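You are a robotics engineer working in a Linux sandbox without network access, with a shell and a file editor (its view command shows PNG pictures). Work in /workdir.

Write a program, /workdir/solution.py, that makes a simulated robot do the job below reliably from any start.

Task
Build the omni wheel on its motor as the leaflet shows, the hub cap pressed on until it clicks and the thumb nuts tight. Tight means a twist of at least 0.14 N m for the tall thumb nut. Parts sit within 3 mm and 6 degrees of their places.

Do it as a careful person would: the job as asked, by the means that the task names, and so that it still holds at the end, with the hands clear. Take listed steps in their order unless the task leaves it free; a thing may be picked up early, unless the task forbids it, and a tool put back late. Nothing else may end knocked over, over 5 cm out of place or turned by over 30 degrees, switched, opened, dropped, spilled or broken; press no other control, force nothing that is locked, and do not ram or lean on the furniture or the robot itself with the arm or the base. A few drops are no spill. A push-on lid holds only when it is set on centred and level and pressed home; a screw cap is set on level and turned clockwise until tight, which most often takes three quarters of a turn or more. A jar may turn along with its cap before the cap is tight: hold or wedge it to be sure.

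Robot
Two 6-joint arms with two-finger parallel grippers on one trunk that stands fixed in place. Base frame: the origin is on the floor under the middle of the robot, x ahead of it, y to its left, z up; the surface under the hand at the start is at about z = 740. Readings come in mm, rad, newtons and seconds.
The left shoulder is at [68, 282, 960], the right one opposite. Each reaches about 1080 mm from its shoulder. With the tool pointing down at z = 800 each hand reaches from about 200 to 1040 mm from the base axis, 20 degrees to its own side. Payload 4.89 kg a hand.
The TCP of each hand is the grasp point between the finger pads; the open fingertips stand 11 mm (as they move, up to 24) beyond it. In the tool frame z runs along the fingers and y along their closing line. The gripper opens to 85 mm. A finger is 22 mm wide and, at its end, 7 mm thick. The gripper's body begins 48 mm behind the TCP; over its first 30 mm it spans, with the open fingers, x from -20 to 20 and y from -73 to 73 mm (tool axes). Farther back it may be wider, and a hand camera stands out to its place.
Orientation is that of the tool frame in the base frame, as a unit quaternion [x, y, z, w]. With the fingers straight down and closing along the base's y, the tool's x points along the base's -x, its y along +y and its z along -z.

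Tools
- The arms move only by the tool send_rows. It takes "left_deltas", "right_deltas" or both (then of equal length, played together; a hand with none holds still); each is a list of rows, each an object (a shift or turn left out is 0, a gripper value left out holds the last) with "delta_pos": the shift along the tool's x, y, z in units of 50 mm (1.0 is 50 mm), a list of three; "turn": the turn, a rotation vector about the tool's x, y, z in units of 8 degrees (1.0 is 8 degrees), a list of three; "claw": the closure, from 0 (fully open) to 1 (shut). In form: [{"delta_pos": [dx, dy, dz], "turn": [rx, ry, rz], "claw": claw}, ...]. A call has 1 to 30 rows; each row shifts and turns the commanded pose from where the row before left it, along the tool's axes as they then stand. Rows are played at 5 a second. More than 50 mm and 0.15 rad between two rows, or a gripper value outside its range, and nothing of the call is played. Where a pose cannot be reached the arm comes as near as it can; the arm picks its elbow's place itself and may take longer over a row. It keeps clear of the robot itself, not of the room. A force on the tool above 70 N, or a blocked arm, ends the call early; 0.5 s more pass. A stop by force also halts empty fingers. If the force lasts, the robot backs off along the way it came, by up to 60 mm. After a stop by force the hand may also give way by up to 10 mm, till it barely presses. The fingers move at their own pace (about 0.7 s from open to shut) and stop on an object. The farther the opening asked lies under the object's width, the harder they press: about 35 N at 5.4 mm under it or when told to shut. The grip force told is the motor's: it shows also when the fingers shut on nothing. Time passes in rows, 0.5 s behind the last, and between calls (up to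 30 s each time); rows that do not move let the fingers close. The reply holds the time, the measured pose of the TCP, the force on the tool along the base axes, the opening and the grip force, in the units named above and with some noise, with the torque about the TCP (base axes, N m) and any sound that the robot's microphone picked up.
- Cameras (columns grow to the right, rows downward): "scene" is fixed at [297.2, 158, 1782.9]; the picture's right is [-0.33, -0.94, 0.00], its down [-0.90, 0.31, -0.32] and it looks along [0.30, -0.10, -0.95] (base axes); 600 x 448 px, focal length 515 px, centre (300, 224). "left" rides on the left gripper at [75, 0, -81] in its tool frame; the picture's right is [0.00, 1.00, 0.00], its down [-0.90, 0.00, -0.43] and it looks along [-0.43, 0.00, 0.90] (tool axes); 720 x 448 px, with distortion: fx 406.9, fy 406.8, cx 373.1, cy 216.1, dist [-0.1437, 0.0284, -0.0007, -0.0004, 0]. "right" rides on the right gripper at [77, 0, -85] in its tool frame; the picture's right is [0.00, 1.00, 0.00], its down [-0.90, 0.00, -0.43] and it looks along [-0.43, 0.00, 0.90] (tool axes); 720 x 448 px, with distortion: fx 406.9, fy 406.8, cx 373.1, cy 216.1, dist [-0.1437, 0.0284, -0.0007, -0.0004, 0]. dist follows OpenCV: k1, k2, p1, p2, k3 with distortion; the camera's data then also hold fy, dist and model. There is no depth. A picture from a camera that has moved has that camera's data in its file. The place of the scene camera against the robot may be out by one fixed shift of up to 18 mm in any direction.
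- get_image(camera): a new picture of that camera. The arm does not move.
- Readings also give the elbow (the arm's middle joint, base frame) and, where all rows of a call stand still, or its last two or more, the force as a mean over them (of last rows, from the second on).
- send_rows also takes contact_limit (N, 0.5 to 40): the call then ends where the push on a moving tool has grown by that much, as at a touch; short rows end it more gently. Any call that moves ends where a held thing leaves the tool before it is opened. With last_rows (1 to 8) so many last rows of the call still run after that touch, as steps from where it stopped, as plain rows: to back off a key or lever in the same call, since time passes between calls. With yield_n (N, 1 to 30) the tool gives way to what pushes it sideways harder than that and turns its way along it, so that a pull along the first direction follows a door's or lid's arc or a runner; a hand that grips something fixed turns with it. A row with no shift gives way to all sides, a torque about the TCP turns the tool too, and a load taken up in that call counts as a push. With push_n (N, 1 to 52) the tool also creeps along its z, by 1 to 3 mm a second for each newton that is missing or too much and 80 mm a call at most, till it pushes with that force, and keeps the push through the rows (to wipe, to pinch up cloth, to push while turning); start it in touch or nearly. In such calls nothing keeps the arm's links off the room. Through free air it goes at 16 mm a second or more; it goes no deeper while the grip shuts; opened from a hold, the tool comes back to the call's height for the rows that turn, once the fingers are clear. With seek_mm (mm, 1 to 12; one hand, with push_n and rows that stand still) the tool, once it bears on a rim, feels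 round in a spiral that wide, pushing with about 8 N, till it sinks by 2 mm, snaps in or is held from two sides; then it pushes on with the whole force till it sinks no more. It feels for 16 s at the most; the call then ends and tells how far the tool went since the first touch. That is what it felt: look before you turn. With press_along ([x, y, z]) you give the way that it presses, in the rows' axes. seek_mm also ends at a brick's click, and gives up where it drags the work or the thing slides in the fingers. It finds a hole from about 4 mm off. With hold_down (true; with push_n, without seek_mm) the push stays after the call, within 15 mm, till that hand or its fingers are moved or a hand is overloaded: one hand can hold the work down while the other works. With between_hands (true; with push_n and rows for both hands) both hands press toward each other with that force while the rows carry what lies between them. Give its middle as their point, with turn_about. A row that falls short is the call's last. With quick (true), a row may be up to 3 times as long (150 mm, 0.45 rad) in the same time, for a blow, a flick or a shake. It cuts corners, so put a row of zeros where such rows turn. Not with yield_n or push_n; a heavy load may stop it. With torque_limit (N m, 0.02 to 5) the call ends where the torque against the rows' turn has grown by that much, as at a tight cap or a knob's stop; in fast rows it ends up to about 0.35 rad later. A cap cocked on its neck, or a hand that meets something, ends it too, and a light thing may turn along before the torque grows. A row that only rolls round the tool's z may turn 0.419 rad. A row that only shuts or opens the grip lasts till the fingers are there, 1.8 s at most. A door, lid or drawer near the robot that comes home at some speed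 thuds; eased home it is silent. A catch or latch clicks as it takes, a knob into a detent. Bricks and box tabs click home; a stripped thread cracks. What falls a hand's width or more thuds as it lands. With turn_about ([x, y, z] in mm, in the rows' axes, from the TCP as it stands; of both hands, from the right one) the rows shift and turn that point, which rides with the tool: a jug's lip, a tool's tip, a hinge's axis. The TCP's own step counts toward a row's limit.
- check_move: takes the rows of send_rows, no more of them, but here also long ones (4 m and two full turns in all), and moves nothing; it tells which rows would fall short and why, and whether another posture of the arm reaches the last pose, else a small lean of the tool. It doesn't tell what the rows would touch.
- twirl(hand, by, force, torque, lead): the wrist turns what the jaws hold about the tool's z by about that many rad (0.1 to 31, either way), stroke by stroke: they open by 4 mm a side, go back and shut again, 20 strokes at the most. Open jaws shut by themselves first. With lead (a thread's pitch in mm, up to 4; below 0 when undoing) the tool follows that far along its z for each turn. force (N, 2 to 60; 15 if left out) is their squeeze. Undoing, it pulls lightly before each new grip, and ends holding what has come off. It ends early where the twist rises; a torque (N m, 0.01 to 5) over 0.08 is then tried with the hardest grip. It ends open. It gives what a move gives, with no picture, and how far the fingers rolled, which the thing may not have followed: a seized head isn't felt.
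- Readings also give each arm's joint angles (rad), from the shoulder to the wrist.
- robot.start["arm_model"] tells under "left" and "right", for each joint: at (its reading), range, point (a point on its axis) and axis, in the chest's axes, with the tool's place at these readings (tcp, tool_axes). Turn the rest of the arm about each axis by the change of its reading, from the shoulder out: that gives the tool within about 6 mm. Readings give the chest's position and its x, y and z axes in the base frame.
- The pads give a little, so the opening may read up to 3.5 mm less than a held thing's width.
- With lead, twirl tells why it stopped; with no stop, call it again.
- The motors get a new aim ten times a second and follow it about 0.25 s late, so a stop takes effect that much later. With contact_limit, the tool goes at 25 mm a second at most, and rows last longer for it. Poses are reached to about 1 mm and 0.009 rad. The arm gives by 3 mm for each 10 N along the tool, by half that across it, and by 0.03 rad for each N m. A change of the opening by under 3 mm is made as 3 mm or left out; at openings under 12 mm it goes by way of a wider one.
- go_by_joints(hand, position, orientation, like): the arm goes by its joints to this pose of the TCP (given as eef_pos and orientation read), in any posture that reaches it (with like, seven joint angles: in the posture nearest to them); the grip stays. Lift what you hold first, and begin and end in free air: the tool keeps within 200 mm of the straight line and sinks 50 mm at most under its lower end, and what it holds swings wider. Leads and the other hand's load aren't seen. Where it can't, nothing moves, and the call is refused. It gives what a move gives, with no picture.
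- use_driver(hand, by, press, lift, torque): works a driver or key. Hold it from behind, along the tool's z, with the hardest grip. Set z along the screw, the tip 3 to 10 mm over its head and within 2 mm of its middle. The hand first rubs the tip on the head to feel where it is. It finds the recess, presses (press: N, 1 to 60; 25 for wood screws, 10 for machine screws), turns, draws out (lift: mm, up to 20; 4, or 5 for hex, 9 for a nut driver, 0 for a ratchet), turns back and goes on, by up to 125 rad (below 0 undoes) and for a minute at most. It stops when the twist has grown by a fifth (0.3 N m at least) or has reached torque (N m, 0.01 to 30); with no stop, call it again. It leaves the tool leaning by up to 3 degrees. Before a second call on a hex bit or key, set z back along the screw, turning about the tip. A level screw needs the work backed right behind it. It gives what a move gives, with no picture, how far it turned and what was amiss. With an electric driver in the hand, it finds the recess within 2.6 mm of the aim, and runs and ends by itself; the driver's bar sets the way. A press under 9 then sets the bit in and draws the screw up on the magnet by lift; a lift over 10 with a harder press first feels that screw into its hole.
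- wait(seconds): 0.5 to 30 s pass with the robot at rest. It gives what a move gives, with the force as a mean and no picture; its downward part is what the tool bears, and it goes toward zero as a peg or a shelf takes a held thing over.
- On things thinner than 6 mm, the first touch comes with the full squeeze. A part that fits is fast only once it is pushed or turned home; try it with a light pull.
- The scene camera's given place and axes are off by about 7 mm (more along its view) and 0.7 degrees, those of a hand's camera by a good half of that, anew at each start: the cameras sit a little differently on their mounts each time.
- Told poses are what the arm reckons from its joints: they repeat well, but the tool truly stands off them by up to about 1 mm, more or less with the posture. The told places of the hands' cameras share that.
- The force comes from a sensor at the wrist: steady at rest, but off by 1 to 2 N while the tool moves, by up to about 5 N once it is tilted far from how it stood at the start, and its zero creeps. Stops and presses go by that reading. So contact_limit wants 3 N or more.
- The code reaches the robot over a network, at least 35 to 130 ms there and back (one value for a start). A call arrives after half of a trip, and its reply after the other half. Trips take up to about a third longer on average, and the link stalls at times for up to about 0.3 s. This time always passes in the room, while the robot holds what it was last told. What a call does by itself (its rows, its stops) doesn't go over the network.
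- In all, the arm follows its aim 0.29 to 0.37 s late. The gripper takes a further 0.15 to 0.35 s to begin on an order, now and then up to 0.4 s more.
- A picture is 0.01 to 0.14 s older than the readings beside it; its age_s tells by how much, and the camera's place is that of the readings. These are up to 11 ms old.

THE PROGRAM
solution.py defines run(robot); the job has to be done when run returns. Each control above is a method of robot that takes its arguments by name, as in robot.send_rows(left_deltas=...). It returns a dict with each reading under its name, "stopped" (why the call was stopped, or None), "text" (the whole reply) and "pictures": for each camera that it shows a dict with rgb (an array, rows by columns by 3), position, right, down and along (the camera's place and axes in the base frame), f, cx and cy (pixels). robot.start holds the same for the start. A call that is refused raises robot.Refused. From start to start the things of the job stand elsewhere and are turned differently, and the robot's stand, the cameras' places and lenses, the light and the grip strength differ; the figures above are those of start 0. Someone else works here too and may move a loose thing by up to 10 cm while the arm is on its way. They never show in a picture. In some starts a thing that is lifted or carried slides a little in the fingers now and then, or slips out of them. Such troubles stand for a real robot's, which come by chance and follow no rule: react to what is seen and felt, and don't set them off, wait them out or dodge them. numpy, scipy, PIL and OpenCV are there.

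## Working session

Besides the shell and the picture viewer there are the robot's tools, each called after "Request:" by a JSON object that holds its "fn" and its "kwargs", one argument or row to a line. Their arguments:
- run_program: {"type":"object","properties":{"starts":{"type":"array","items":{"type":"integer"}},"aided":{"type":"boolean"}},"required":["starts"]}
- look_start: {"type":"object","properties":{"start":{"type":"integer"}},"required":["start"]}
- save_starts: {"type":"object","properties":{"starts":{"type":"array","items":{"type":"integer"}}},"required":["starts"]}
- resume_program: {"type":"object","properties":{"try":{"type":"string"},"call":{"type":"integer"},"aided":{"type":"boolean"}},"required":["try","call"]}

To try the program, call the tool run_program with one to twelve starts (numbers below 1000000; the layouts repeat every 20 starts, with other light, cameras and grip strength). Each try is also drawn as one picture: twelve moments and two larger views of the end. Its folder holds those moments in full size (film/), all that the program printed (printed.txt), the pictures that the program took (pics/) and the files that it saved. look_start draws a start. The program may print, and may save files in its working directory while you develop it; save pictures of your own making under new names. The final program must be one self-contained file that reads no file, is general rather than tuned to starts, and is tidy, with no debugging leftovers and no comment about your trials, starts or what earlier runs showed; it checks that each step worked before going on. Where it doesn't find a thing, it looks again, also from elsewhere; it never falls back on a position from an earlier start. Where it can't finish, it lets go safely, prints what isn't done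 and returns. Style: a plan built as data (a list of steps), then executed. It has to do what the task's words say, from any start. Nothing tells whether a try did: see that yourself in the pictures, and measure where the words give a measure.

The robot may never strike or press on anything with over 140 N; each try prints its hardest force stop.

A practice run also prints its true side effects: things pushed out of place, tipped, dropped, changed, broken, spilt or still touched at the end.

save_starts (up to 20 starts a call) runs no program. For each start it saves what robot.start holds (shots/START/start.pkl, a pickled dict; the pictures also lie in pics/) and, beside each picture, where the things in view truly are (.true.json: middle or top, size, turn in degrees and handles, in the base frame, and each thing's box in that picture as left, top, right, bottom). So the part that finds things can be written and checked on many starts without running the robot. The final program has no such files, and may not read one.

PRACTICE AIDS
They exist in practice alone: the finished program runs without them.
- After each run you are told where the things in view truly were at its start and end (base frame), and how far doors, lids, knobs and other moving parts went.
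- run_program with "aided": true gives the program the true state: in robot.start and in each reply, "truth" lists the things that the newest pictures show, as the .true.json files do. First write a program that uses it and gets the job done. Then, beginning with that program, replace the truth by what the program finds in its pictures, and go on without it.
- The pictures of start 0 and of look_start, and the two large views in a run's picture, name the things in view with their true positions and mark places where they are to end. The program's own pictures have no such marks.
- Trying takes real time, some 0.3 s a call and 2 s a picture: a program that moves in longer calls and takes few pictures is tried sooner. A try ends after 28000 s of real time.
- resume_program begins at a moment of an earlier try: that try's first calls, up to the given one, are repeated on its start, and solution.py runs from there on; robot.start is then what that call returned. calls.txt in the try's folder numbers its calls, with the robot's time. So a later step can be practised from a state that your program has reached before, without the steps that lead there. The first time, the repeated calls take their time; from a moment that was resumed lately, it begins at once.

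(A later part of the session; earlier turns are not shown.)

```bash
cd /workdir && cat debug.py mk.sh main_t.py main_s.py mkres.py dev.py offl.py ed.py; ls; ls runs 2>/dev/null | tail -30; cat tmp/c9.py
```

```text
import pickle, time, traceback
np.set_printoptions(precision=2,suppress=True,linewidth=250,legacy='1.25')
DBG={'n':0,'shots':[], 't0':time.time(),'t':0,'truth':None}
def in_axes(g,axes): return np.r_[g[:3]@axes,np.degrees(g[3:])@axes]
def note(*a):
    out=[]
    for v in a:
        if isinstance(v,np.ndarray) and v.shape==(4,4): v=np.r_[v[:3,3],Rotation.from_matrix(v[:3,:3]).as_euler('xyz',degrees=True)]
        elif isinstance(v,(list,tuple)) and len(v) and all(isinstance(x,(float,np.floating)) for x in v): v=np.array(v)
        elif isinstance(v,(float,np.floating)): v=round(float(v),2)
        out.append(str(v).replace('array',''))
    print(f"[c{DBG['n']} p{len(DBG['shots'])-1} t{DBG['t']:.0f}]",*out)
class Spy:
    def __init__(s,r): s.r=r; s.start=r.start; s.Refused=r.Refused
    def __getattr__(s,name):
        f=getattr(s.r,name)
        def g(**k):
            DBG['n']+=1; rep=f(**k); DBG['t']=rep.get('time',DBG['t'])
            if name=='get_image': DBG['truth']=rep.get('truth')
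            else:
                snd=[l for l in rep['text'].split('\n') if not re.match(r'(time|left_|right_|chest|left joints|right joints)',l)]
                if snd: note('   >>',name,' | '.join(snd)[:400].replace('the force on the tool changed by as much as was asked; the commanded pose now lies on the row\'s line, as far along as the tool got','touch'))
            return rep
        return g
_Pinit=Picture.__init__
def _init(self,data,tool=None,width=None,mount=np.eye(4)):
    _Pinit(self,data,tool,width,mount)
    d=dict(data); d['rgb']=cv2.imencode('.png',np.asarray(data['rgb']))[1]; d['truth']=DBG['truth']
    DBG['shots'].append((d,tool,width,mount,DBG['n']))
Picture.__init__=_init
def dump():
    pickle.dump(DBG['shots'],open('shots.pkl','wb'))
    print('real time',round(time.time()-DBG['t0']),'cpu',round(time.process_time()))
def _named():
    N={'ROLLER':ROLLER,'CAP':CAP,'NUT':NUT,'CAP_SEAT':CAP_SEAT}
    for i,s in enumerate(NUT_SEATS): N[f'N{i}']=s
    for d in DISCS:
        N[d.name]=d; N[d.name+'s']=d.seat
        for i,s in enumerate(d.pockets): N[d.name+str(i)]=s
    return N
def _enc(v):
    for k,o in _named().items():
        if v is o: return '@'+k
    if isinstance(v,Lead): return ('LEAD',v.point,v.astray)
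    if isinstance(v,dict): return {_enc(k):_enc(x) for k,x in v.items()}
    if isinstance(v,(list,set)): return type(v)(_enc(x) for x in v)
    return v
def _dec(v):
    if isinstance(v,str) and v[:1]=='@': return _named()[v[1:]]
    if isinstance(v,tuple) and len(v)==3 and isinstance(v[0],str) and v[0]=='LEAD': return Lead(*v[1:])
    if isinstance(v,dict): return {_dec(k):_dec(x) for k,x in v.items()}
    if isinstance(v,(list,set)): return type(v)(_dec(x) for x in v)
    return v
def checkpoint(cell,title):
    st={'arms':{n:{k:v for k,v in a.__dict__.items() if k not in('robot','readings','sounds')} for n,a in cell.arms.items()},
        'readings':{k:v for k,v in cell.arms['left'].readings.items() if k not in('pictures','truth')},'title':title,
        'cell':{k:v for k,v in cell.__dict__.items() if k not in('robot','arms','overview')}}
    DBG.setdefault('ck',{})[DBG['n']]=pickle.dumps(_enc(st)); note('== next:',title)
    pickle.dump(DBG['ck'],open('ck.pkl','wb'))
def restore(robot,blob,n):
    import base64
    st=_dec(pickle.loads(base64.b64decode(blob)))
    spy=Spy(robot); spy.start=dict(st['readings']); spy.start.update({k:v for k,v in robot.start.items() if k!='pictures'})
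    cell=Cell(spy); leads=cell.leads; cell.sounds+=st['cell'].pop('sounds',[]); cell.__dict__.update(st['cell']); leads.update(cell.leads); cell.leads=leads
    for n_,d in st['arms'].items(): d.pop('sounds',0); cell.arms[n_].__dict__.update(d)
    DBG['n']=n
    return cell,st['title']
def run(robot):
    if 'BLOB' in globals():
        cell,title=restore(robot,BLOB,NCALL); steps=PLAN[[s.title for s in PLAN].index(title):]
    else: cell,steps=Cell(Spy(robot)),PLAN
    try:
        if 'custom' in globals(): steps=custom(cell,steps)
        for step in steps:
            checkpoint(cell,step.title)
            if not attempt(cell,step,globals().get('DTRIES',4)): note('GAVE UP',step.title); attempt(cell,PLAN[-1],2); break
        else: note('ALL DONE')
    except Exception: print(traceback.format_exc())
    dump()
cd /workdir; cat src/*.py debug.py ${1:-main_t.py} > solution.py; python3 -c "import ast;ast.parse(open('solution.py').read())"; date
DTRIES=5
def custom(cell,steps):
    out=[]
    for s in steps:
        if 'roller' in s.title and s.title[-1] not in '12' or 'upper' in s.title: continue
        if s.action is cover: s=Step(s.title,fill,(s.arguments[0].seat,))
        out.append(s)
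    return out
import sys,glob,pickle,base64,os
run,n,main=sys.argv[1],int(sys.argv[2]),sys.argv[3]
d=[x for x in sorted(glob.glob('/workdir/runs/*')) if os.path.basename(x).startswith(run)][0]
ck=pickle.load(open(d+'/ck.pkl','rb'))
open('/workdir/tmp/main_r.py','w').write('BLOB=%r\nNCALL=%d\n'%(base64.b64encode(ck[n]),n)+open(main).read())
os.system('sh /workdir/mk.sh tmp/main_r.py'); print(os.path.basename(d),n)
import glob,pickle,json,sys,time
for _f in sorted(glob.glob('/workdir/src/*.py')): exec(compile(open(_f).read(),_f,'exec'))
from PIL import Image, ImageDraw
np.set_printoptions(precision=2,suppress=True,linewidth=200)
def sheet(imgs,path,cols=2,scale=1,labels=None):
    ims=[Image.fromarray(np.ascontiguousarray(np.clip(a,0,255).astype(np.uint8))) for a in imgs]
    if scale!=1: ims=[i.resize((int(i.width*scale),int(i.height*scale)),Image.LANCZOS) for i in ims]
    w=max(i.width for i in ims);h=max(i.height for i in ims)
    out=Image.new('RGB',(w*cols,h*((len(ims)+cols-1)//cols)))
    for k,i in enumerate(ims):
        if labels: ImageDraw.Draw(i).text((3,3),str(labels[k]),fill=(255,0,255))
        out.paste(i,((k%cols)*w,(k//cols)*h))
    out.save(path)
def overlay(pic,items,size=600,pad=15,box=None):
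    uv=[];col=[]
    for shape,frame in items:
        P,_,off,st=measure_edges(pic,shape,frame,2.5)
        uv.append(pic.project(P)); col.append((np.abs(off)<1)&(st>2.5))
    uv=np.concatenate(uv); col=np.concatenate(col)
    if box is None:
        if len(uv)==0: return np.zeros((size,size,3),np.uint8)
        lo,hi=uv.min(0)-pad,uv.max(0)+pad; c=(lo+hi)/2; s=size/max(hi-lo)
    else: c=np.array(box[:2],float); s=size/box[2]
    M=np.array([[-s,0,size/2+s*c[0]],[0,-s,size/2+s*c[1]]])
    im=np.clip(cv2.warpAffine(pic.rgb,M,(size,size),flags=cv2.INTER_CUBIC),0,255).astype(np.uint8)
    for q,ok in zip(uv@M[:,:2].T+M[:,2],col):
        cv2.circle(im,(int(q[0]*16),int(q[1]*16)),18,(0,255,255) if ok else (255,0,255),-1,cv2.LINE_AA,4)
    return im
def show(T): return np.r_[T[:3,3],Rotation.from_matrix(T[:3,:3]).as_euler('xyz',degrees=True)]
def oldpic(s,w=85,mount=np.eye(4)):
    if 'tcp' not in s: return Picture(s)
    T=np.eye(4);T[:3,:3]=s['R'];T[:3,3]=s['tcp']; return Picture(s,T,s.get('width',w),mount)
def truth(s):
    seen={}
    for c in ['scene','left','right']:
        for t in json.load(open(f'/workdir/shots/{s}/pics/000_{c}.true.json'))['things']: seen[(t['name'],tuple(t['centre']))]=t
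    return list(seen.values())
def startpics(s):
    d=pickle.load(open(f'/workdir/shots/{s}/start.pkl','rb')); out={}
    for c,p in d['pictures'].items():
        if c=='scene': out[c]=Picture(p)
        else:
            T=np.eye(4);T[:3,:3]=Rotation.from_quat(d[c+'_orientation']).as_matrix();T[:3,3]=d[c+'_eef_pos']; out[c]=Picture(p,T,85)
    return out
def note(*a): print(*[show(v) if isinstance(v,np.ndarray) and v.shape==(4,4) else v for v in a])
class Shots:
    def __init__(s,run):
        import os
        d='/workdir/runs/'+run if os.path.isdir('/workdir/runs/'+run) else [x for x in sorted(glob.glob('/workdir/runs/*')) if os.path.basename(x).startswith(run)][0]
        s.S=pickle.load(open(d+'/shots.pkl','rb'))
    def __len__(s): return len(s.S)
    def __getitem__(s,i):
        d,tool,w,m,n=s.S[i]; d=dict(d); d['rgb']=cv2.imdecode(d['rgb'],1); return Picture(d,tool,w,m)
exec(open('dev.py').read())
def in_axes(g,axes): return np.r_[g[:3]@axes,np.degrees(g[3:])@axes]
class Fake:
    Refused=KeyError
    def __init__(s,n=0): s.start=pickle.load(open(f'/workdir/shots/{n}/start.pkl','rb'))
def fakecell(xy,stage=0,back=900):
    c=Cell(Fake()); c.motor=upright(*xy,TABLE); c.back=back
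    for a in c.arms.values(): a.motor=c.motor
    seq=[GREEN.seat,*GREEN.pockets,WHITE.seat,*WHITE.pockets,BLUE.seat,CAP_SEAT,*NUT_SEATS]
    for s in seq[:stage]:
        f=c.seat_frame(c.arms['left'],s)
        if s in NUT_SEATS: f=raised(f,-5.5)
        c.filled[s]=inverse(c.motor)@f; c.begun.add(s)
    return c,seq[stage] if stage<len(seq) else None
def tryroute(c,seat,frame,nb=()):
    for arm in c.arms_for(frame):
        r=direct_route(c,arm,seat,Sighting(frame,list(nb)))
        if r: return arm,r
    return None,None
def sub(path,a,b,count=1):
    import glob
    path=glob.glob('/workdir/src/'+path+'*')[0] if '.' not in path else path
    s=open(path).read()
    assert a in s,(path,a)
    open(path,'w').write(s.replace(a,b,count))
base.py
bundle.py
debug.py
dev.py
ed.py
ex1.py
ex2.py
ex3.py
ex4.py
lib.py
main_d.py
main_s.py
main_t.py
main_x.py
mk.sh
mkres.py
offl.py
pics
runs
shots
solution.py
src
src_old1
src_old2
start0
t1.py
t2.py
t3.py
t4.py
t5.py
t6.py
t7.py
tmp
004_start0
005_start0
006_start0
007_start0
008_start0
009_start0
010_start0
011_start1
011_start10
011_start2
011_start3
011_start4
011_start5
011_start6
011_start7
011_start8
011_start9
012_start0
013_start21
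013_start23
013_start26
013_start27
013_start28
013_start32
014_start40
014_start42
014_start44
014_start45
014_start54
014_start58
exec(open('offl.py').read())
import re
num=lambda t:np.array([float(x) for x in re.findall(r'-?\d+\.?\d*',t)])
def things(S,p):
    t=S.S[p][0]['truth']; return t['things'] if isinstance(t,dict) else t
ims=[]
for s,ps,xy in ((45,(44,45),(667,40,827)),(42,(42,43),(585,143,827)),(58,(57,58),(586,36,827)),(44,(61,62),None),(40,(29,30),None),(54,(42,43),None)):
    S=Shots(f'014_start{s}')
    for p in ps:
        pic=S[p]; rs=[x for x in things(S,p) if 'roller' in x['name']]
        x=min(rs,key=lambda x:np.linalg.norm(pic.project(np.array(x['centre']))-pic.centre))
        F=lying(*x['centre'],x['yaw']+90); F=fit([pic],ROLLER_SHAPE,F,(.5,.5,.5,1,1,1),(3,2,2))
        ims.append(overlay(pic,[(ROLLER_SHAPE,F)],size=400,box=(*pic.project(F[:3,3]),150)))
sheet(ims,'tmp/o.png',cols=4)
```

```bash
cd /workdir && python3 tmp/c9.py; grep -h "seated roller\|TROUBLE\|GAVE\|ALL DONE" runs/014_start45/printed.txt | cut -c1-200 | head -60
```

```text
[c64 p17 t152] seated roller True [ 0.18 -0.09  0.58] 1.83 0.83
[c83 p21 t190] seated roller True [-0.08 -0.03 -0.97] 0.84 0.78
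[c101 p24 t225] seated roller True [-0.01 -0.02  0.68] 0.91 0.93
[c145 p30 t294] seated roller True [-0.05  0.02  0.15] 0.74 0.84
[c162 p33 t324] seated roller True [-0.13 -0.09  0.05] 1.89 0.93
[c180 p36 t357] seated roller True [-0.02 -0.08  0.68] 1.32 0.67
[c183 p37 t367] seated roller True [ 0.   -0.42  0.24] 3.19 0.75
[c183 p37 t367] seated roller True [ 0.28 -0.53 -2.52] 2.36 0.65
[c183 p37 t367] seated roller True [ 0.31 -0.21 -0.66] 1.02 0.95
[c183 p37 t367] seated roller True [-0.05 -0.1   0.14] 1.64 0.82
[c183 p37 t367] seated roller True [ 0.07 -0.03  0.22] 0.79 0.64
[c183 p37 t367] seated roller True [ 0.01 -0.02  0.28] 0.66 0.69
[c226 p44 t442] seated roller False [-0.01 -0.03 -1.37] 0.75 0.47
[c228 p45 t444] seated roller False [ 0.01 -0.17 -0.39] 1.55 0.47
[c228 p45 t444] !! TROUBLE lay upper roller 1 the roller does not sit right
[c230 p46 t447] seated roller False [ 0.02 -0.24 -1.33] 2.99 0.58
[c232 p47 t450] seated roller False [ 0.01 -0.16 -0.48] 1.74 0.41
[c259 p57 t505] !! TROUBLE lay upper roller 1 the left arm fell short
[c261 p57 t509] !! TROUBLE empty the hands the left arm fell short
[c278 p59 t543] !! TROUBLE lay upper roller 1 the left arm fell short
[c280 p59 t548] !! TROUBLE empty the hands the left arm fell short
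[c297 p61 t581] !! TROUBLE lay upper roller 1 the left arm fell short
[c299 p61 t586] !! TROUBLE empty the hands the left arm fell short
[c316 p63 t619] !! TROUBLE lay upper roller 1 the left arm fell short
[c318 p63 t624] !! TROUBLE empty the hands the left arm fell short
[c323 p63 t633] GAVE UP lay upper roller 1
```

View /workdir/tmp/o.png

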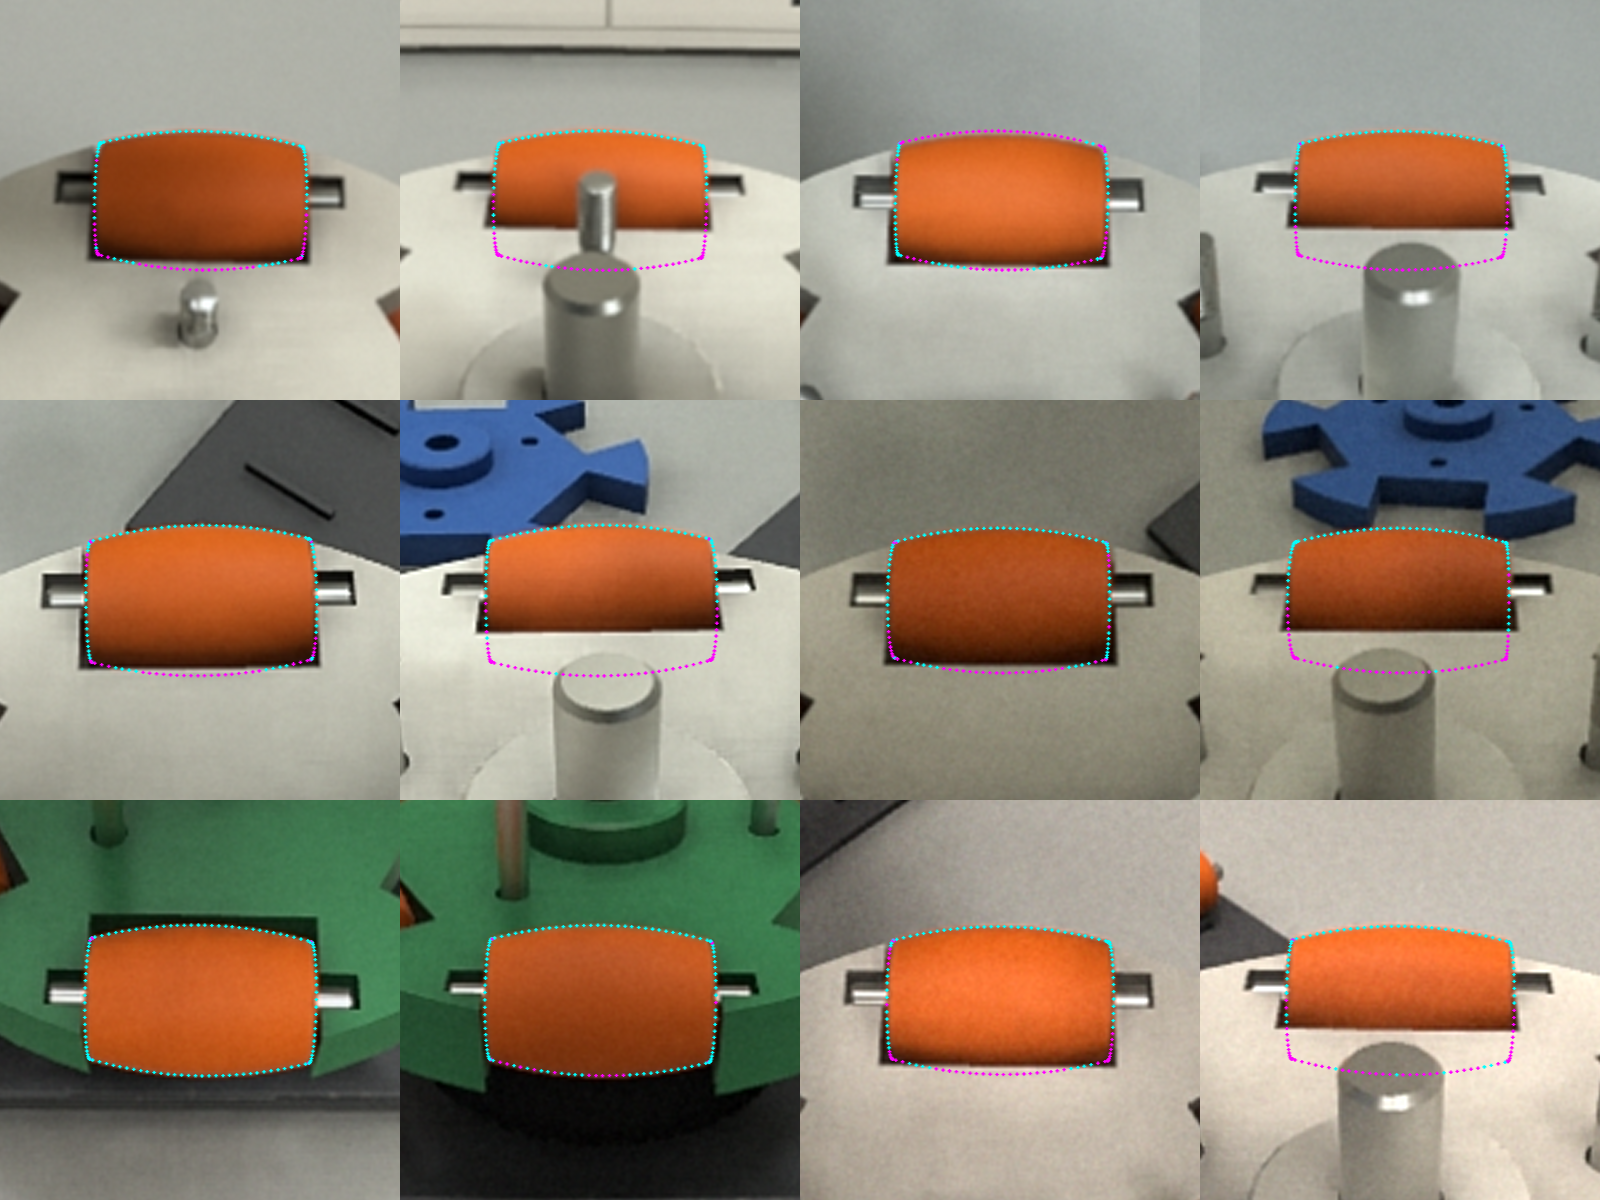

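```bash
cd /workdir && awk '/c232 p47/,/c280 p59/' runs/014_start45/printed.txt | cut -c1-260; sed -n 255,264p runs/014_start45/calls.txt | cut -c1-300
```

```text
[c232 p47 t450] seated roller False [ 0.01 -0.16 -0.48] 1.74 0.41
[c234 p48 t453] examine roller [667.06  40.26 826.64] True [(([663.2,  40.6, 833.2]), 0.73)]
[c236 p49 t458] two views [ 666.76   42.69  826.24 -175.59   85.17  -86.29] 89.28 [0.45 0.43] [0.44 0.44]
[c238 p50 t460] examine roller [663.19  40.61 833.2 ] True [(([668.9,  38.9, 821.5]), 0.71)]
[c240 p51 t465] two views [ 666.72   39.5   826.14 -175.32   84.81  -87.43] 87.86 [0.67 0.43] [0.55 0.55]
[c242 p52 t467] examine roller [668.9   38.88 821.53] True [(([667.9,  38.6, 823.4]), 0.86)]
[c244 p53 t472] two views [666.36  39.29 826.69   2.56  89.47  93.06] 90.5 [0.77 0.59] [0.68 0.67]
[c246 p54 t476] relay to [414. 159. 740.] [2, 2, 1, 1, 2, 3, 2, 2, 1, 1, 2, 3, 2, 2, 1, 1, 2, 3, 2, 2, 1, 1, 2, 3]
[c247 p55 t476] relay to [448. -57. 740.] [2, 3, 2, 1, 1, 1, 2, 3, 2, 1, 1, 1, 2, 3, 2, 1, 1, 1, 2, 3, 2, 1, 1, 1]
[c249 p56 t486] examine roller [611. 240. 740.] False [(([552.2, 339.8, 757.8]), 0.97), (([609.3, 241.3, 757.8]), 0.92), (([536.5, 199.4, 757.8]), 0.83), (([580.6, 290.6, 757.8]), 0.79)]
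[c249 p56 t486] route 1.92 grasp [ 609.27  241.32  783.85 -179.98    0.    119.9 ] place [ 667.05   40.31  852.68 -179.88    0.03 -179.9 ] lean 0.02 0.12
[c254 p56 t496] at grasp [ 0.66  0.13 -0.15] [0.2 0.6 1.4]
[c255 p56 t498] gripped 38.0 22.2 [-0.1  0.5  1.2]
[c258 p57 t503] in hand 0.93 [ 0.08  0.04  0.11  0.01 -0.02 -0.01] width 38.0
[c258 p57 t503] wheel [-0.11 -0.45 -0.01  0.    0.   -0.05] 0.86
lay upper roller 1: the left arm fell short
[c259 p57 t505] !! TROUBLE lay upper roller 1 the left arm fell short
empty the hands: the left arm fell short
[c261 p57 t509] !! TROUBLE empty the hands the left arm fell short
[c264 p57 t516]    >> send_rows stopped in row 14 (left hand): touch
[c269 p58 t523] examine roller [608.67 241.09 757.74] True [(([536.4, 200. , 758.9]), 0.98), (([609.5, 241.9, 757.8]), 0.97), (([580.7, 290.7, 757.8]), 0.97), (([552.4, 340.3, 756.8]), 0.96)]
[c269 p58 t523] route 1.92 grasp [609.5  241.87 783.84 180.     0.   119.89] place [ 667.05   40.31  852.68 -179.88    0.03 -179.9 ] lean 0.0 0.12
[c273 p58 t534] at grasp [ 0.29  0.08 -0.36] [-0.5  0.2  0.4]
[c274 p58 t536] gripped 38.0 21.6 [-0.1  0.3  0.6]
[c277 p59 t542] in hand 0.93 [-0.03  0.02  0.08 -0.09  8.93  0.09] width 38.0
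[c277 p59 t542] wheel [-0.13 -0.62 -0.06  0.01  0.   -0.23] 0.89
lay upper roller 1: the left arm fell short
[c278 p59 t543] !! TROUBLE lay upper roller 1 the left arm fell short
empty the hands: the left arm fell short
[c280 p59 t548] !! TROUBLE empty the hands the left arm fell short
255 498.2 s send_rows
256 499.5 s send_rows
257 502.8 s send_rows
258 502.9 s get_image
259 504.6 s send_rows
260 505.5 s send_rows
261 509.2 s send_rows
262 510.2 s send_rows
263 512.1 s send_rows
264 515.5 s send_rows
```

```bash
cd /workdir && awk '/p57 t/,0' runs/014_start58/printed.txt | cut -c1-220 | head -120
```

```text
[c331 p57 t634] seated roller False [-0.04 -0.03 -1.16] 0.7 0.48
[c333 p58 t636] seated roller False [-0.13 -0.07 -0.19] 1.73 0.39
lay upper roller 6: the roller does not sit right
[c333 p58 t636] !! TROUBLE lay upper roller 6 the roller does not sit right
[c335 p59 t639] seated roller False [-0.05 -0.04 -0.58] 1.07 0.52
[c337 p60 t642] seated roller False [-0.12 -0.07 -0.17] 1.42 0.39
[c339 p61 t645] examine roller [586.62  35.61 826.87] True [(([588. ,  34. , 822.1]), 0.78), (([542.3, 161.7, 769.2]), 0.7)]
[c341 p62 t658] two views [ 585.83   35.59  827.03  -11.83   89.62 -161.93] -150.1 [0.67 0.53] [0.59 0.6 ]
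[c343 p63 t660] examine roller [587.96  34.01 822.08] True [(([584.8,  35.7, 828.5]), 0.77), (([517.7,  19.7, 776.5]), 0.75)]
[c345 p64 t669] two views [585.7   35.17 826.83  10.73  89.16  41.05] 30.32 [0.71 0.44] [0.58 0.57]
[c347 p65 t672] examine roller [584.85  35.73 828.52] True [(([585.7,  35.3, 826.8]), 0.71)]
[c349 p66 t681] two views [ 585.74   35.48  827.02  169.47   89.29 -161.22] 29.31 [0.75 0.54] [0.65 0.65]
[c353 p68 t689] sweep [ 430. -300.  740.] []
[c355 p69 t693] sweep [ 720. -300.  740.] []
[c357 p70 t697] sweep [430. -30. 740.] [(([582.,  48.]), 0.72), (([524.,  72.]), 0.53)]
[c359 p71 t701] sweep [720. -30. 740.] [(([590., 193.]), 0.6), (([581.,  47.]), 0.58), (([627., 126.]), 0.53)]
[c362 p72 t710] examine roller [589.95 192.7  752.95] False []
[c364 p73 t714] examine roller [627.03 125.58 757.8 ] False [(([484.6, 108.5, 757.8]), 0.59)]
[c366 p74 t718] examine roller [484.56 108.46 757.8 ] False []
[c369 p75 t727] sweep [555.4  -40.73 739.97] [(([511., 232.]), 0.67), (([593., 228.]), 0.65), (([557.,  56.]), 0.58), (([946.,  23.]), 0.57), (([592.,  98.]), 0.51)]
[c372 p76 t737] examine roller [510.57 232.24 752.95] False []
[c374 p77 t739] examine roller [593.4  227.65 757.8 ] False []
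lay upper roller 6: the left hand cannot look there
[c374 p77 t739] !! TROUBLE lay upper roller 6 the left hand cannot look there
[c378 p79 t747] sweep [ 430. -300.  740.] []
[c380 p80 t750] sweep [ 720. -300.  740.] []
[c382 p81 t754] sweep [430. -30. 740.] [(([582.,  48.]), 0.81), (([524.,  72.]), 0.58)]
[c384 p82 t758] sweep [720. -30. 740.] [(([590., 192.]), 0.68), (([581.,  47.]), 0.58)]
[c387 p83 t767] examine roller [590.18 191.97 752.95] False []
[c390 p84 t776] sweep [555.4  -40.73 739.97] [(([594., 228.]), 0.8), (([511., 233.]), 0.61), (([512.,  96.]), 0.53), (([548.,  54.]), 0.52)]
[c393 p85 t785] examine roller [594.14 227.57 757.8 ] False []
[c395 p86 t788] examine roller [510.52 233.27 752.95] False []
[c397 p87 t791] sweep [425.22  89.09 739.97] [(([585., 151.]), 0.76), (([671., 154.]), 0.72), (([592.,  25.]), 0.65), (([668.,  25.]), 0.61), (([551.,  96.]), 0.56)]
[c399 p88 t796] examine roller [670.57 154.09 757.8 ] False []
[c401 p89 t799] examine roller [591.65  24.76 757.8 ] False []
[c403 p90 t802] examine roller [667.84  24.8  757.8 ] False []
[c405 p91 t806] sweep [555.04 219.27 739.96] [(([514., -52.]), 0.66), (([597., -52.]), 0.64), (([597.,  80.]), 0.62), (([516.,  81.]), 0.58), (([560., 125.]), 0.53)]
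[c407 p92 t810] examine roller [513.88 -51.81 757.8 ] False []
[c410 p93 t820] examine roller [597.32 -51.87 757.8 ] False [(([554.4,  62.8, 757.8]), 0.67)]
[c412 p94 t823] examine roller [554.4   62.78 757.8 ] False [(([686.5, 148.5, 757.8]), 0.57)]
[c414 p95 t826] examine roller [686.5  148.54 757.8 ] False []
[c417 p96 t839] sweep [685.22  89.45 739.95] [(([517., 146.]), 0.63), (([575.,  83.]), 0.59), (([586., 123.]), 0.58), (([517.,   0.]), 0.51)]
[c419 p97 t845] examine roller [516.77   0.09 752.95] False []
[c421 p98 t849] sweep [430. 240. 740.] [(([572., 127.]), 0.75), (([530., 106.]), 0.74)]
[c423 p99 t852] sweep [720. 240. 740.] [(([590., -26.]), 0.69), (([579., 114.]), 0.56), (([629.,  38.]), 0.54)]
[c425 p100 t856] examine roller [589.57 -25.66 752.95] False []
[c427 p101 t861] examine roller [628.56  38.2  752.95] False []
[c429 p102 t866] sweep [430. 510. 740.] []
[c431 p103 t870] sweep [720. 510. 740.] []
[c435 p105 t878] examine roller [555.22  89.27 785.46] True [(([504.7,  75.6, 759.3]), 0.66), (([607.2,   9.9, 792.1]), 0.63), (([543.7, 132.6, 757.8]), 0.59)]
[c437 p106 t888] examine roller [543.74 132.6  757.8 ] True [(([563.2, 158.4, 861.7]), 0.73), (([638.5, 125.7, 760.6]), 0.71), (([666.9,  65.1, 787.9]), 0.62), (([504.5,  68.1, 778.9]), 0.61)]
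[c439 p107 t896] two views [ 553.21  166.72  870.34 -179.13   86.39   60.08] -120.8 [0.3  0.24] [0.22 0.26]
[c441 p108 t898] examine roller [563.17 158.38 861.69] True []
lay upper roller 6: no roller to be had
[c441 p108 t898] !! TROUBLE lay upper roller 6 no roller to be had
[c445 p110 t911] sweep [ 430. -300.  740.] []
[c447 p111 t914] sweep [ 720. -300.  740.] []
[c449 p112 t918] sweep [430. -30. 740.] [(([582.,  48.]), 0.77), (([525.,  72.]), 0.55)]
[c451 p113 t922] sweep [720. -30. 740.] [(([627., 126.]), 0.63), (([590., 193.]), 0.61), (([581.,  47.]), 0.54)]
[c454 p114 t932] examine roller [627.04 125.75 757.8 ] False [(([483.7, 108. , 757.8]), 0.61)]
[c456 p115 t936] examine roller [483.72 107.97 757.8 ] False []
[c458 p116 t939] examine roller [590.12 192.71 752.95] False []
[c461 p117 t948] sweep [555.4  -40.73 739.97] [(([595., 227.]), 0.74), (([511., 227.]), 0.66), (([556.,  54.]), 0.58), (([592.,  99.]), 0.57)]
[c464 p118 t957] examine roller [594.55 227.29 757.8 ] False []
[c466 p119 t959] examine roller [510.7  226.75 757.8 ] False []
[c468 p120 t962] sweep [425.22  89.09 739.97] [(([670., 154.]), 0.81), (([585., 151.]), 0.62), (([595.,  24.]), 0.62), (([554.,  96.]), 0.59), (([667.,  24.]), 0.55)]
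[c470 p121 t967] examine roller [669.71 154.39 757.8 ] False []
[c472 p122 t970] examine roller [595.16  24.32 752.95] False []
[c474 p123 t973] examine roller [666.79  24.29 757.8 ] False []
[c476 p124 t977] sweep [555.04 219.27 739.96] [(([481.,  10.]), 0.71), (([517.,  81.]), 0.66), (([599., -57.]), 0.65), (([514., -51.]), 0.64), (([559., 126.]), 0.6), (([597.,  81.]), 0.57)]
[c478 p125 t981] examine roller [481.21   9.88 752.95] False []
[c481 p126 t990] examine roller [598.99 -57.11 752.95] False []
[c484 p127 t1000] examine roller [514.34 -51.28 757.8 ] False []
[c486 p128 t1005] sweep [685.22  89.45 739.95] [(([573.,  83.]), 0.63), (([512., 144.]), 0.57), (([583., 122.]), 0.55), (([531.,   8.]), 0.53), (([434.,   3.]), 0.52)]
[c488 p129 t1012] examine roller [531.16   7.9  757.8 ] False [(([673.2,  31.5, 753. ]), 0.57)]
[c490 p130 t1015] examine roller [673.24  31.52 752.95] False []
[c492 p131 t1018] examine roller [434.19   3.21 757.8 ] False []
[c494 p132 t1022] sweep [430. 240. 740.] [(([530., 107.]), 0.71), (([572., 127.]), 0.68)]
[c496 p133 t1026] sweep [720. 240. 740.] [(([589., -26.]), 0.68), (([628.,  38.]), 0.6), (([577., 111.]), 0.56)]
[c498 p134 t1030] examine roller [589.36 -25.69 752.95] False []
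[c500 p135 t1034] examine roller [628.4   37.66 752.95] False []
[c502 p136 t1040] sweep [430. 510. 740.] []
[c504 p137 t1043] sweep [720. 510. 740.] []
[c508 p139 t1051] examine roller [555.22  89.27 785.46] True [(([611.3,   3.8, 783.3]), 0.71), (([684.9,  71.1, 752.9]), 0.7), (([504.6,  75.7, 758.6]), 0.69)]
[c510 p140 t1061] examine roller [504.62  75.73 758.58] True [(([574.1,  45.4, 848.4]), 0.67), (([636.5,  -0.6, 784.6]), 0.62), (([506.2, 141. , 873.5]), 0.55)]
[c512 p141 t1068] examine roller [506.16 140.96 873.48] True [(([614.4,   1.2, 783.3]), 0.78), (([548.8, 122.1, 762. ]), 0.6)]
lay upper roller 6: no roller to be had
[c512 p141 t1068] !! TROUBLE lay upper roller 6 no roller to be had
[c516 p143 t1083] sweep [ 430. -300.  740.] []
[c518 p144 t1087] sweep [ 720. -300.  740.] []
[c520 p145 t1091] sweep [430. -30. 740.] [(([582.,  48.]), 0.82), (([528.,  74.]), 0.54)]
[c522 p146 t1094] sweep [720. -30. 740.] [(([590., 189.]), 0.61), (([581.,  47.]), 0.55)]
[c525 p147 t1104] examine roller [589.56 189.19 757.8 ] False []
[c528 p148 t1112] sweep [555.4  -40.73 739.97] [(([595., 227.]), 0.69), (([511., 226.]), 0.67), (([557.,  56.]), 0.63), (([513.,  96.]), 0.5)]
[c531 p149 t1121] examine roller [594.66 226.71 757.8 ] False []
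[c533 p150 t1124] examine roller [510.66 226.16 757.8 ] False []
[c535 p151 t1127] sweep [425.22  89.09 739.97] [(([677., 151.]), 0.65), (([585., 151.]), 0.65), (([591.,  17.]), 0.61), (([550.,  95.]), 0.56)]
[c537 p152 t1131] examine roller [677.29 150.83 757.8 ] False []
[c539 p153 t1135] examine roller [591.16  16.94 752.95] False [(([671.2, 156. , 752.9]), 0.57), (([481.4, 157.7, 752.9]), 0.56)]
[c541 p154 t1139] examine roller [671.25 156.01 752.95] False []
[c543 p155 t1144] sweep [555.04 219.27 739.96] [(([481.,  10.]), 0.74), (([513., -57.]), 0.68), (([598., -52.]), 0.67), (([516.,  77.]), 0.66), (([597.,  81.]), 0.55), (([560., 126.]), 0.53)]
[c545 p156 t1148] examine roller [481.04   9.61 752.95] False []
[c547 p157 t1151] examine roller [513.15 -57.21 752.95] False []
[c550 p158 t1160] examine roller [598.09 -51.92 757.8 ] False [(([554.3,  62.8, 757.8]), 0.58)]
[c552 p159 t1163] examine roller [554.31  62.83 757.8 ] False [(([683.3, 148.3, 757.8]), 0.67), (([497.6, 125.8, 757.8]), 0.59)]
[c554 p160 t1166] examine roller [497.64 125.82 757.8 ] False []
[c557 p161 t1178] sweep [685.22  89.45 739.95] [(([575.,  83.]), 0.64), (([586., 122.]), 0.55), (([517.,  -1.]), 0.54), (([434.,   4.]), 0.51), (([514., 143.]), 0.51)]
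[c559 p162 t1184] examine roller [516.63  -0.59 752.95] False []
[c561 p163 t1186] examine roller [434.37   3.64 757.8 ] False []
[c563 p164 t1190] sweep [430. 240. 740.] [(([575., 120.]), 0.71), (([533., 105.]), 0.7)]
[c565 p165 t1194] sweep [720. 240. 740.] [(([590., -26.]), 0.71), (([579., 115.]), 0.53)]
[c567 p166 t1198] examine roller [589.8  -25.68 752.95] False [(([689.2, 118.3, 752.9]), 0.59)]
[c569 p167 t1201] examine roller [689.15 118.34 752.95] False []
[c571 p168 t1206] sweep [430. 510. 740.] []
[c573 p169 t1209] sweep [720. 510. 740.] []
[c577 p171 t1217] examine roller [555.22  89.27 785.46] True [(([504.9,  75.7, 760. ]), 0.69), (([535.1, 132.4, 758.8]), 0.67), (([607.6,   9.5, 791.7]), 0.63), (([545.4, 131.9, 752.9]), 0.57), (([564.3, 149.7, 876.2]), 
[c579 p172 t1228] examine roller [545.41 131.85 752.95] True [(([563.7, 158. , 860.3]), 0.78), (([638.2, 126.2, 762.6]), 0.7), (([664.6,  67.1, 791. ]), 0.65), (([598.1, 104.4, 860.7]), 0.62), (([503.5,  67.1, 780.5]), 0
[c581 p173 t1235] two views [565.07 145.75 859.17 -17.94  87.46  44.44] 62.4 [0.16 0.27] [0.23 0.22]
[c583 p174 t1237] examine roller [563.74 157.97 860.29] True [(([531.4, 119.5, 770.9]), 0.74)]
lay upper roller 6: no roller to be had
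```

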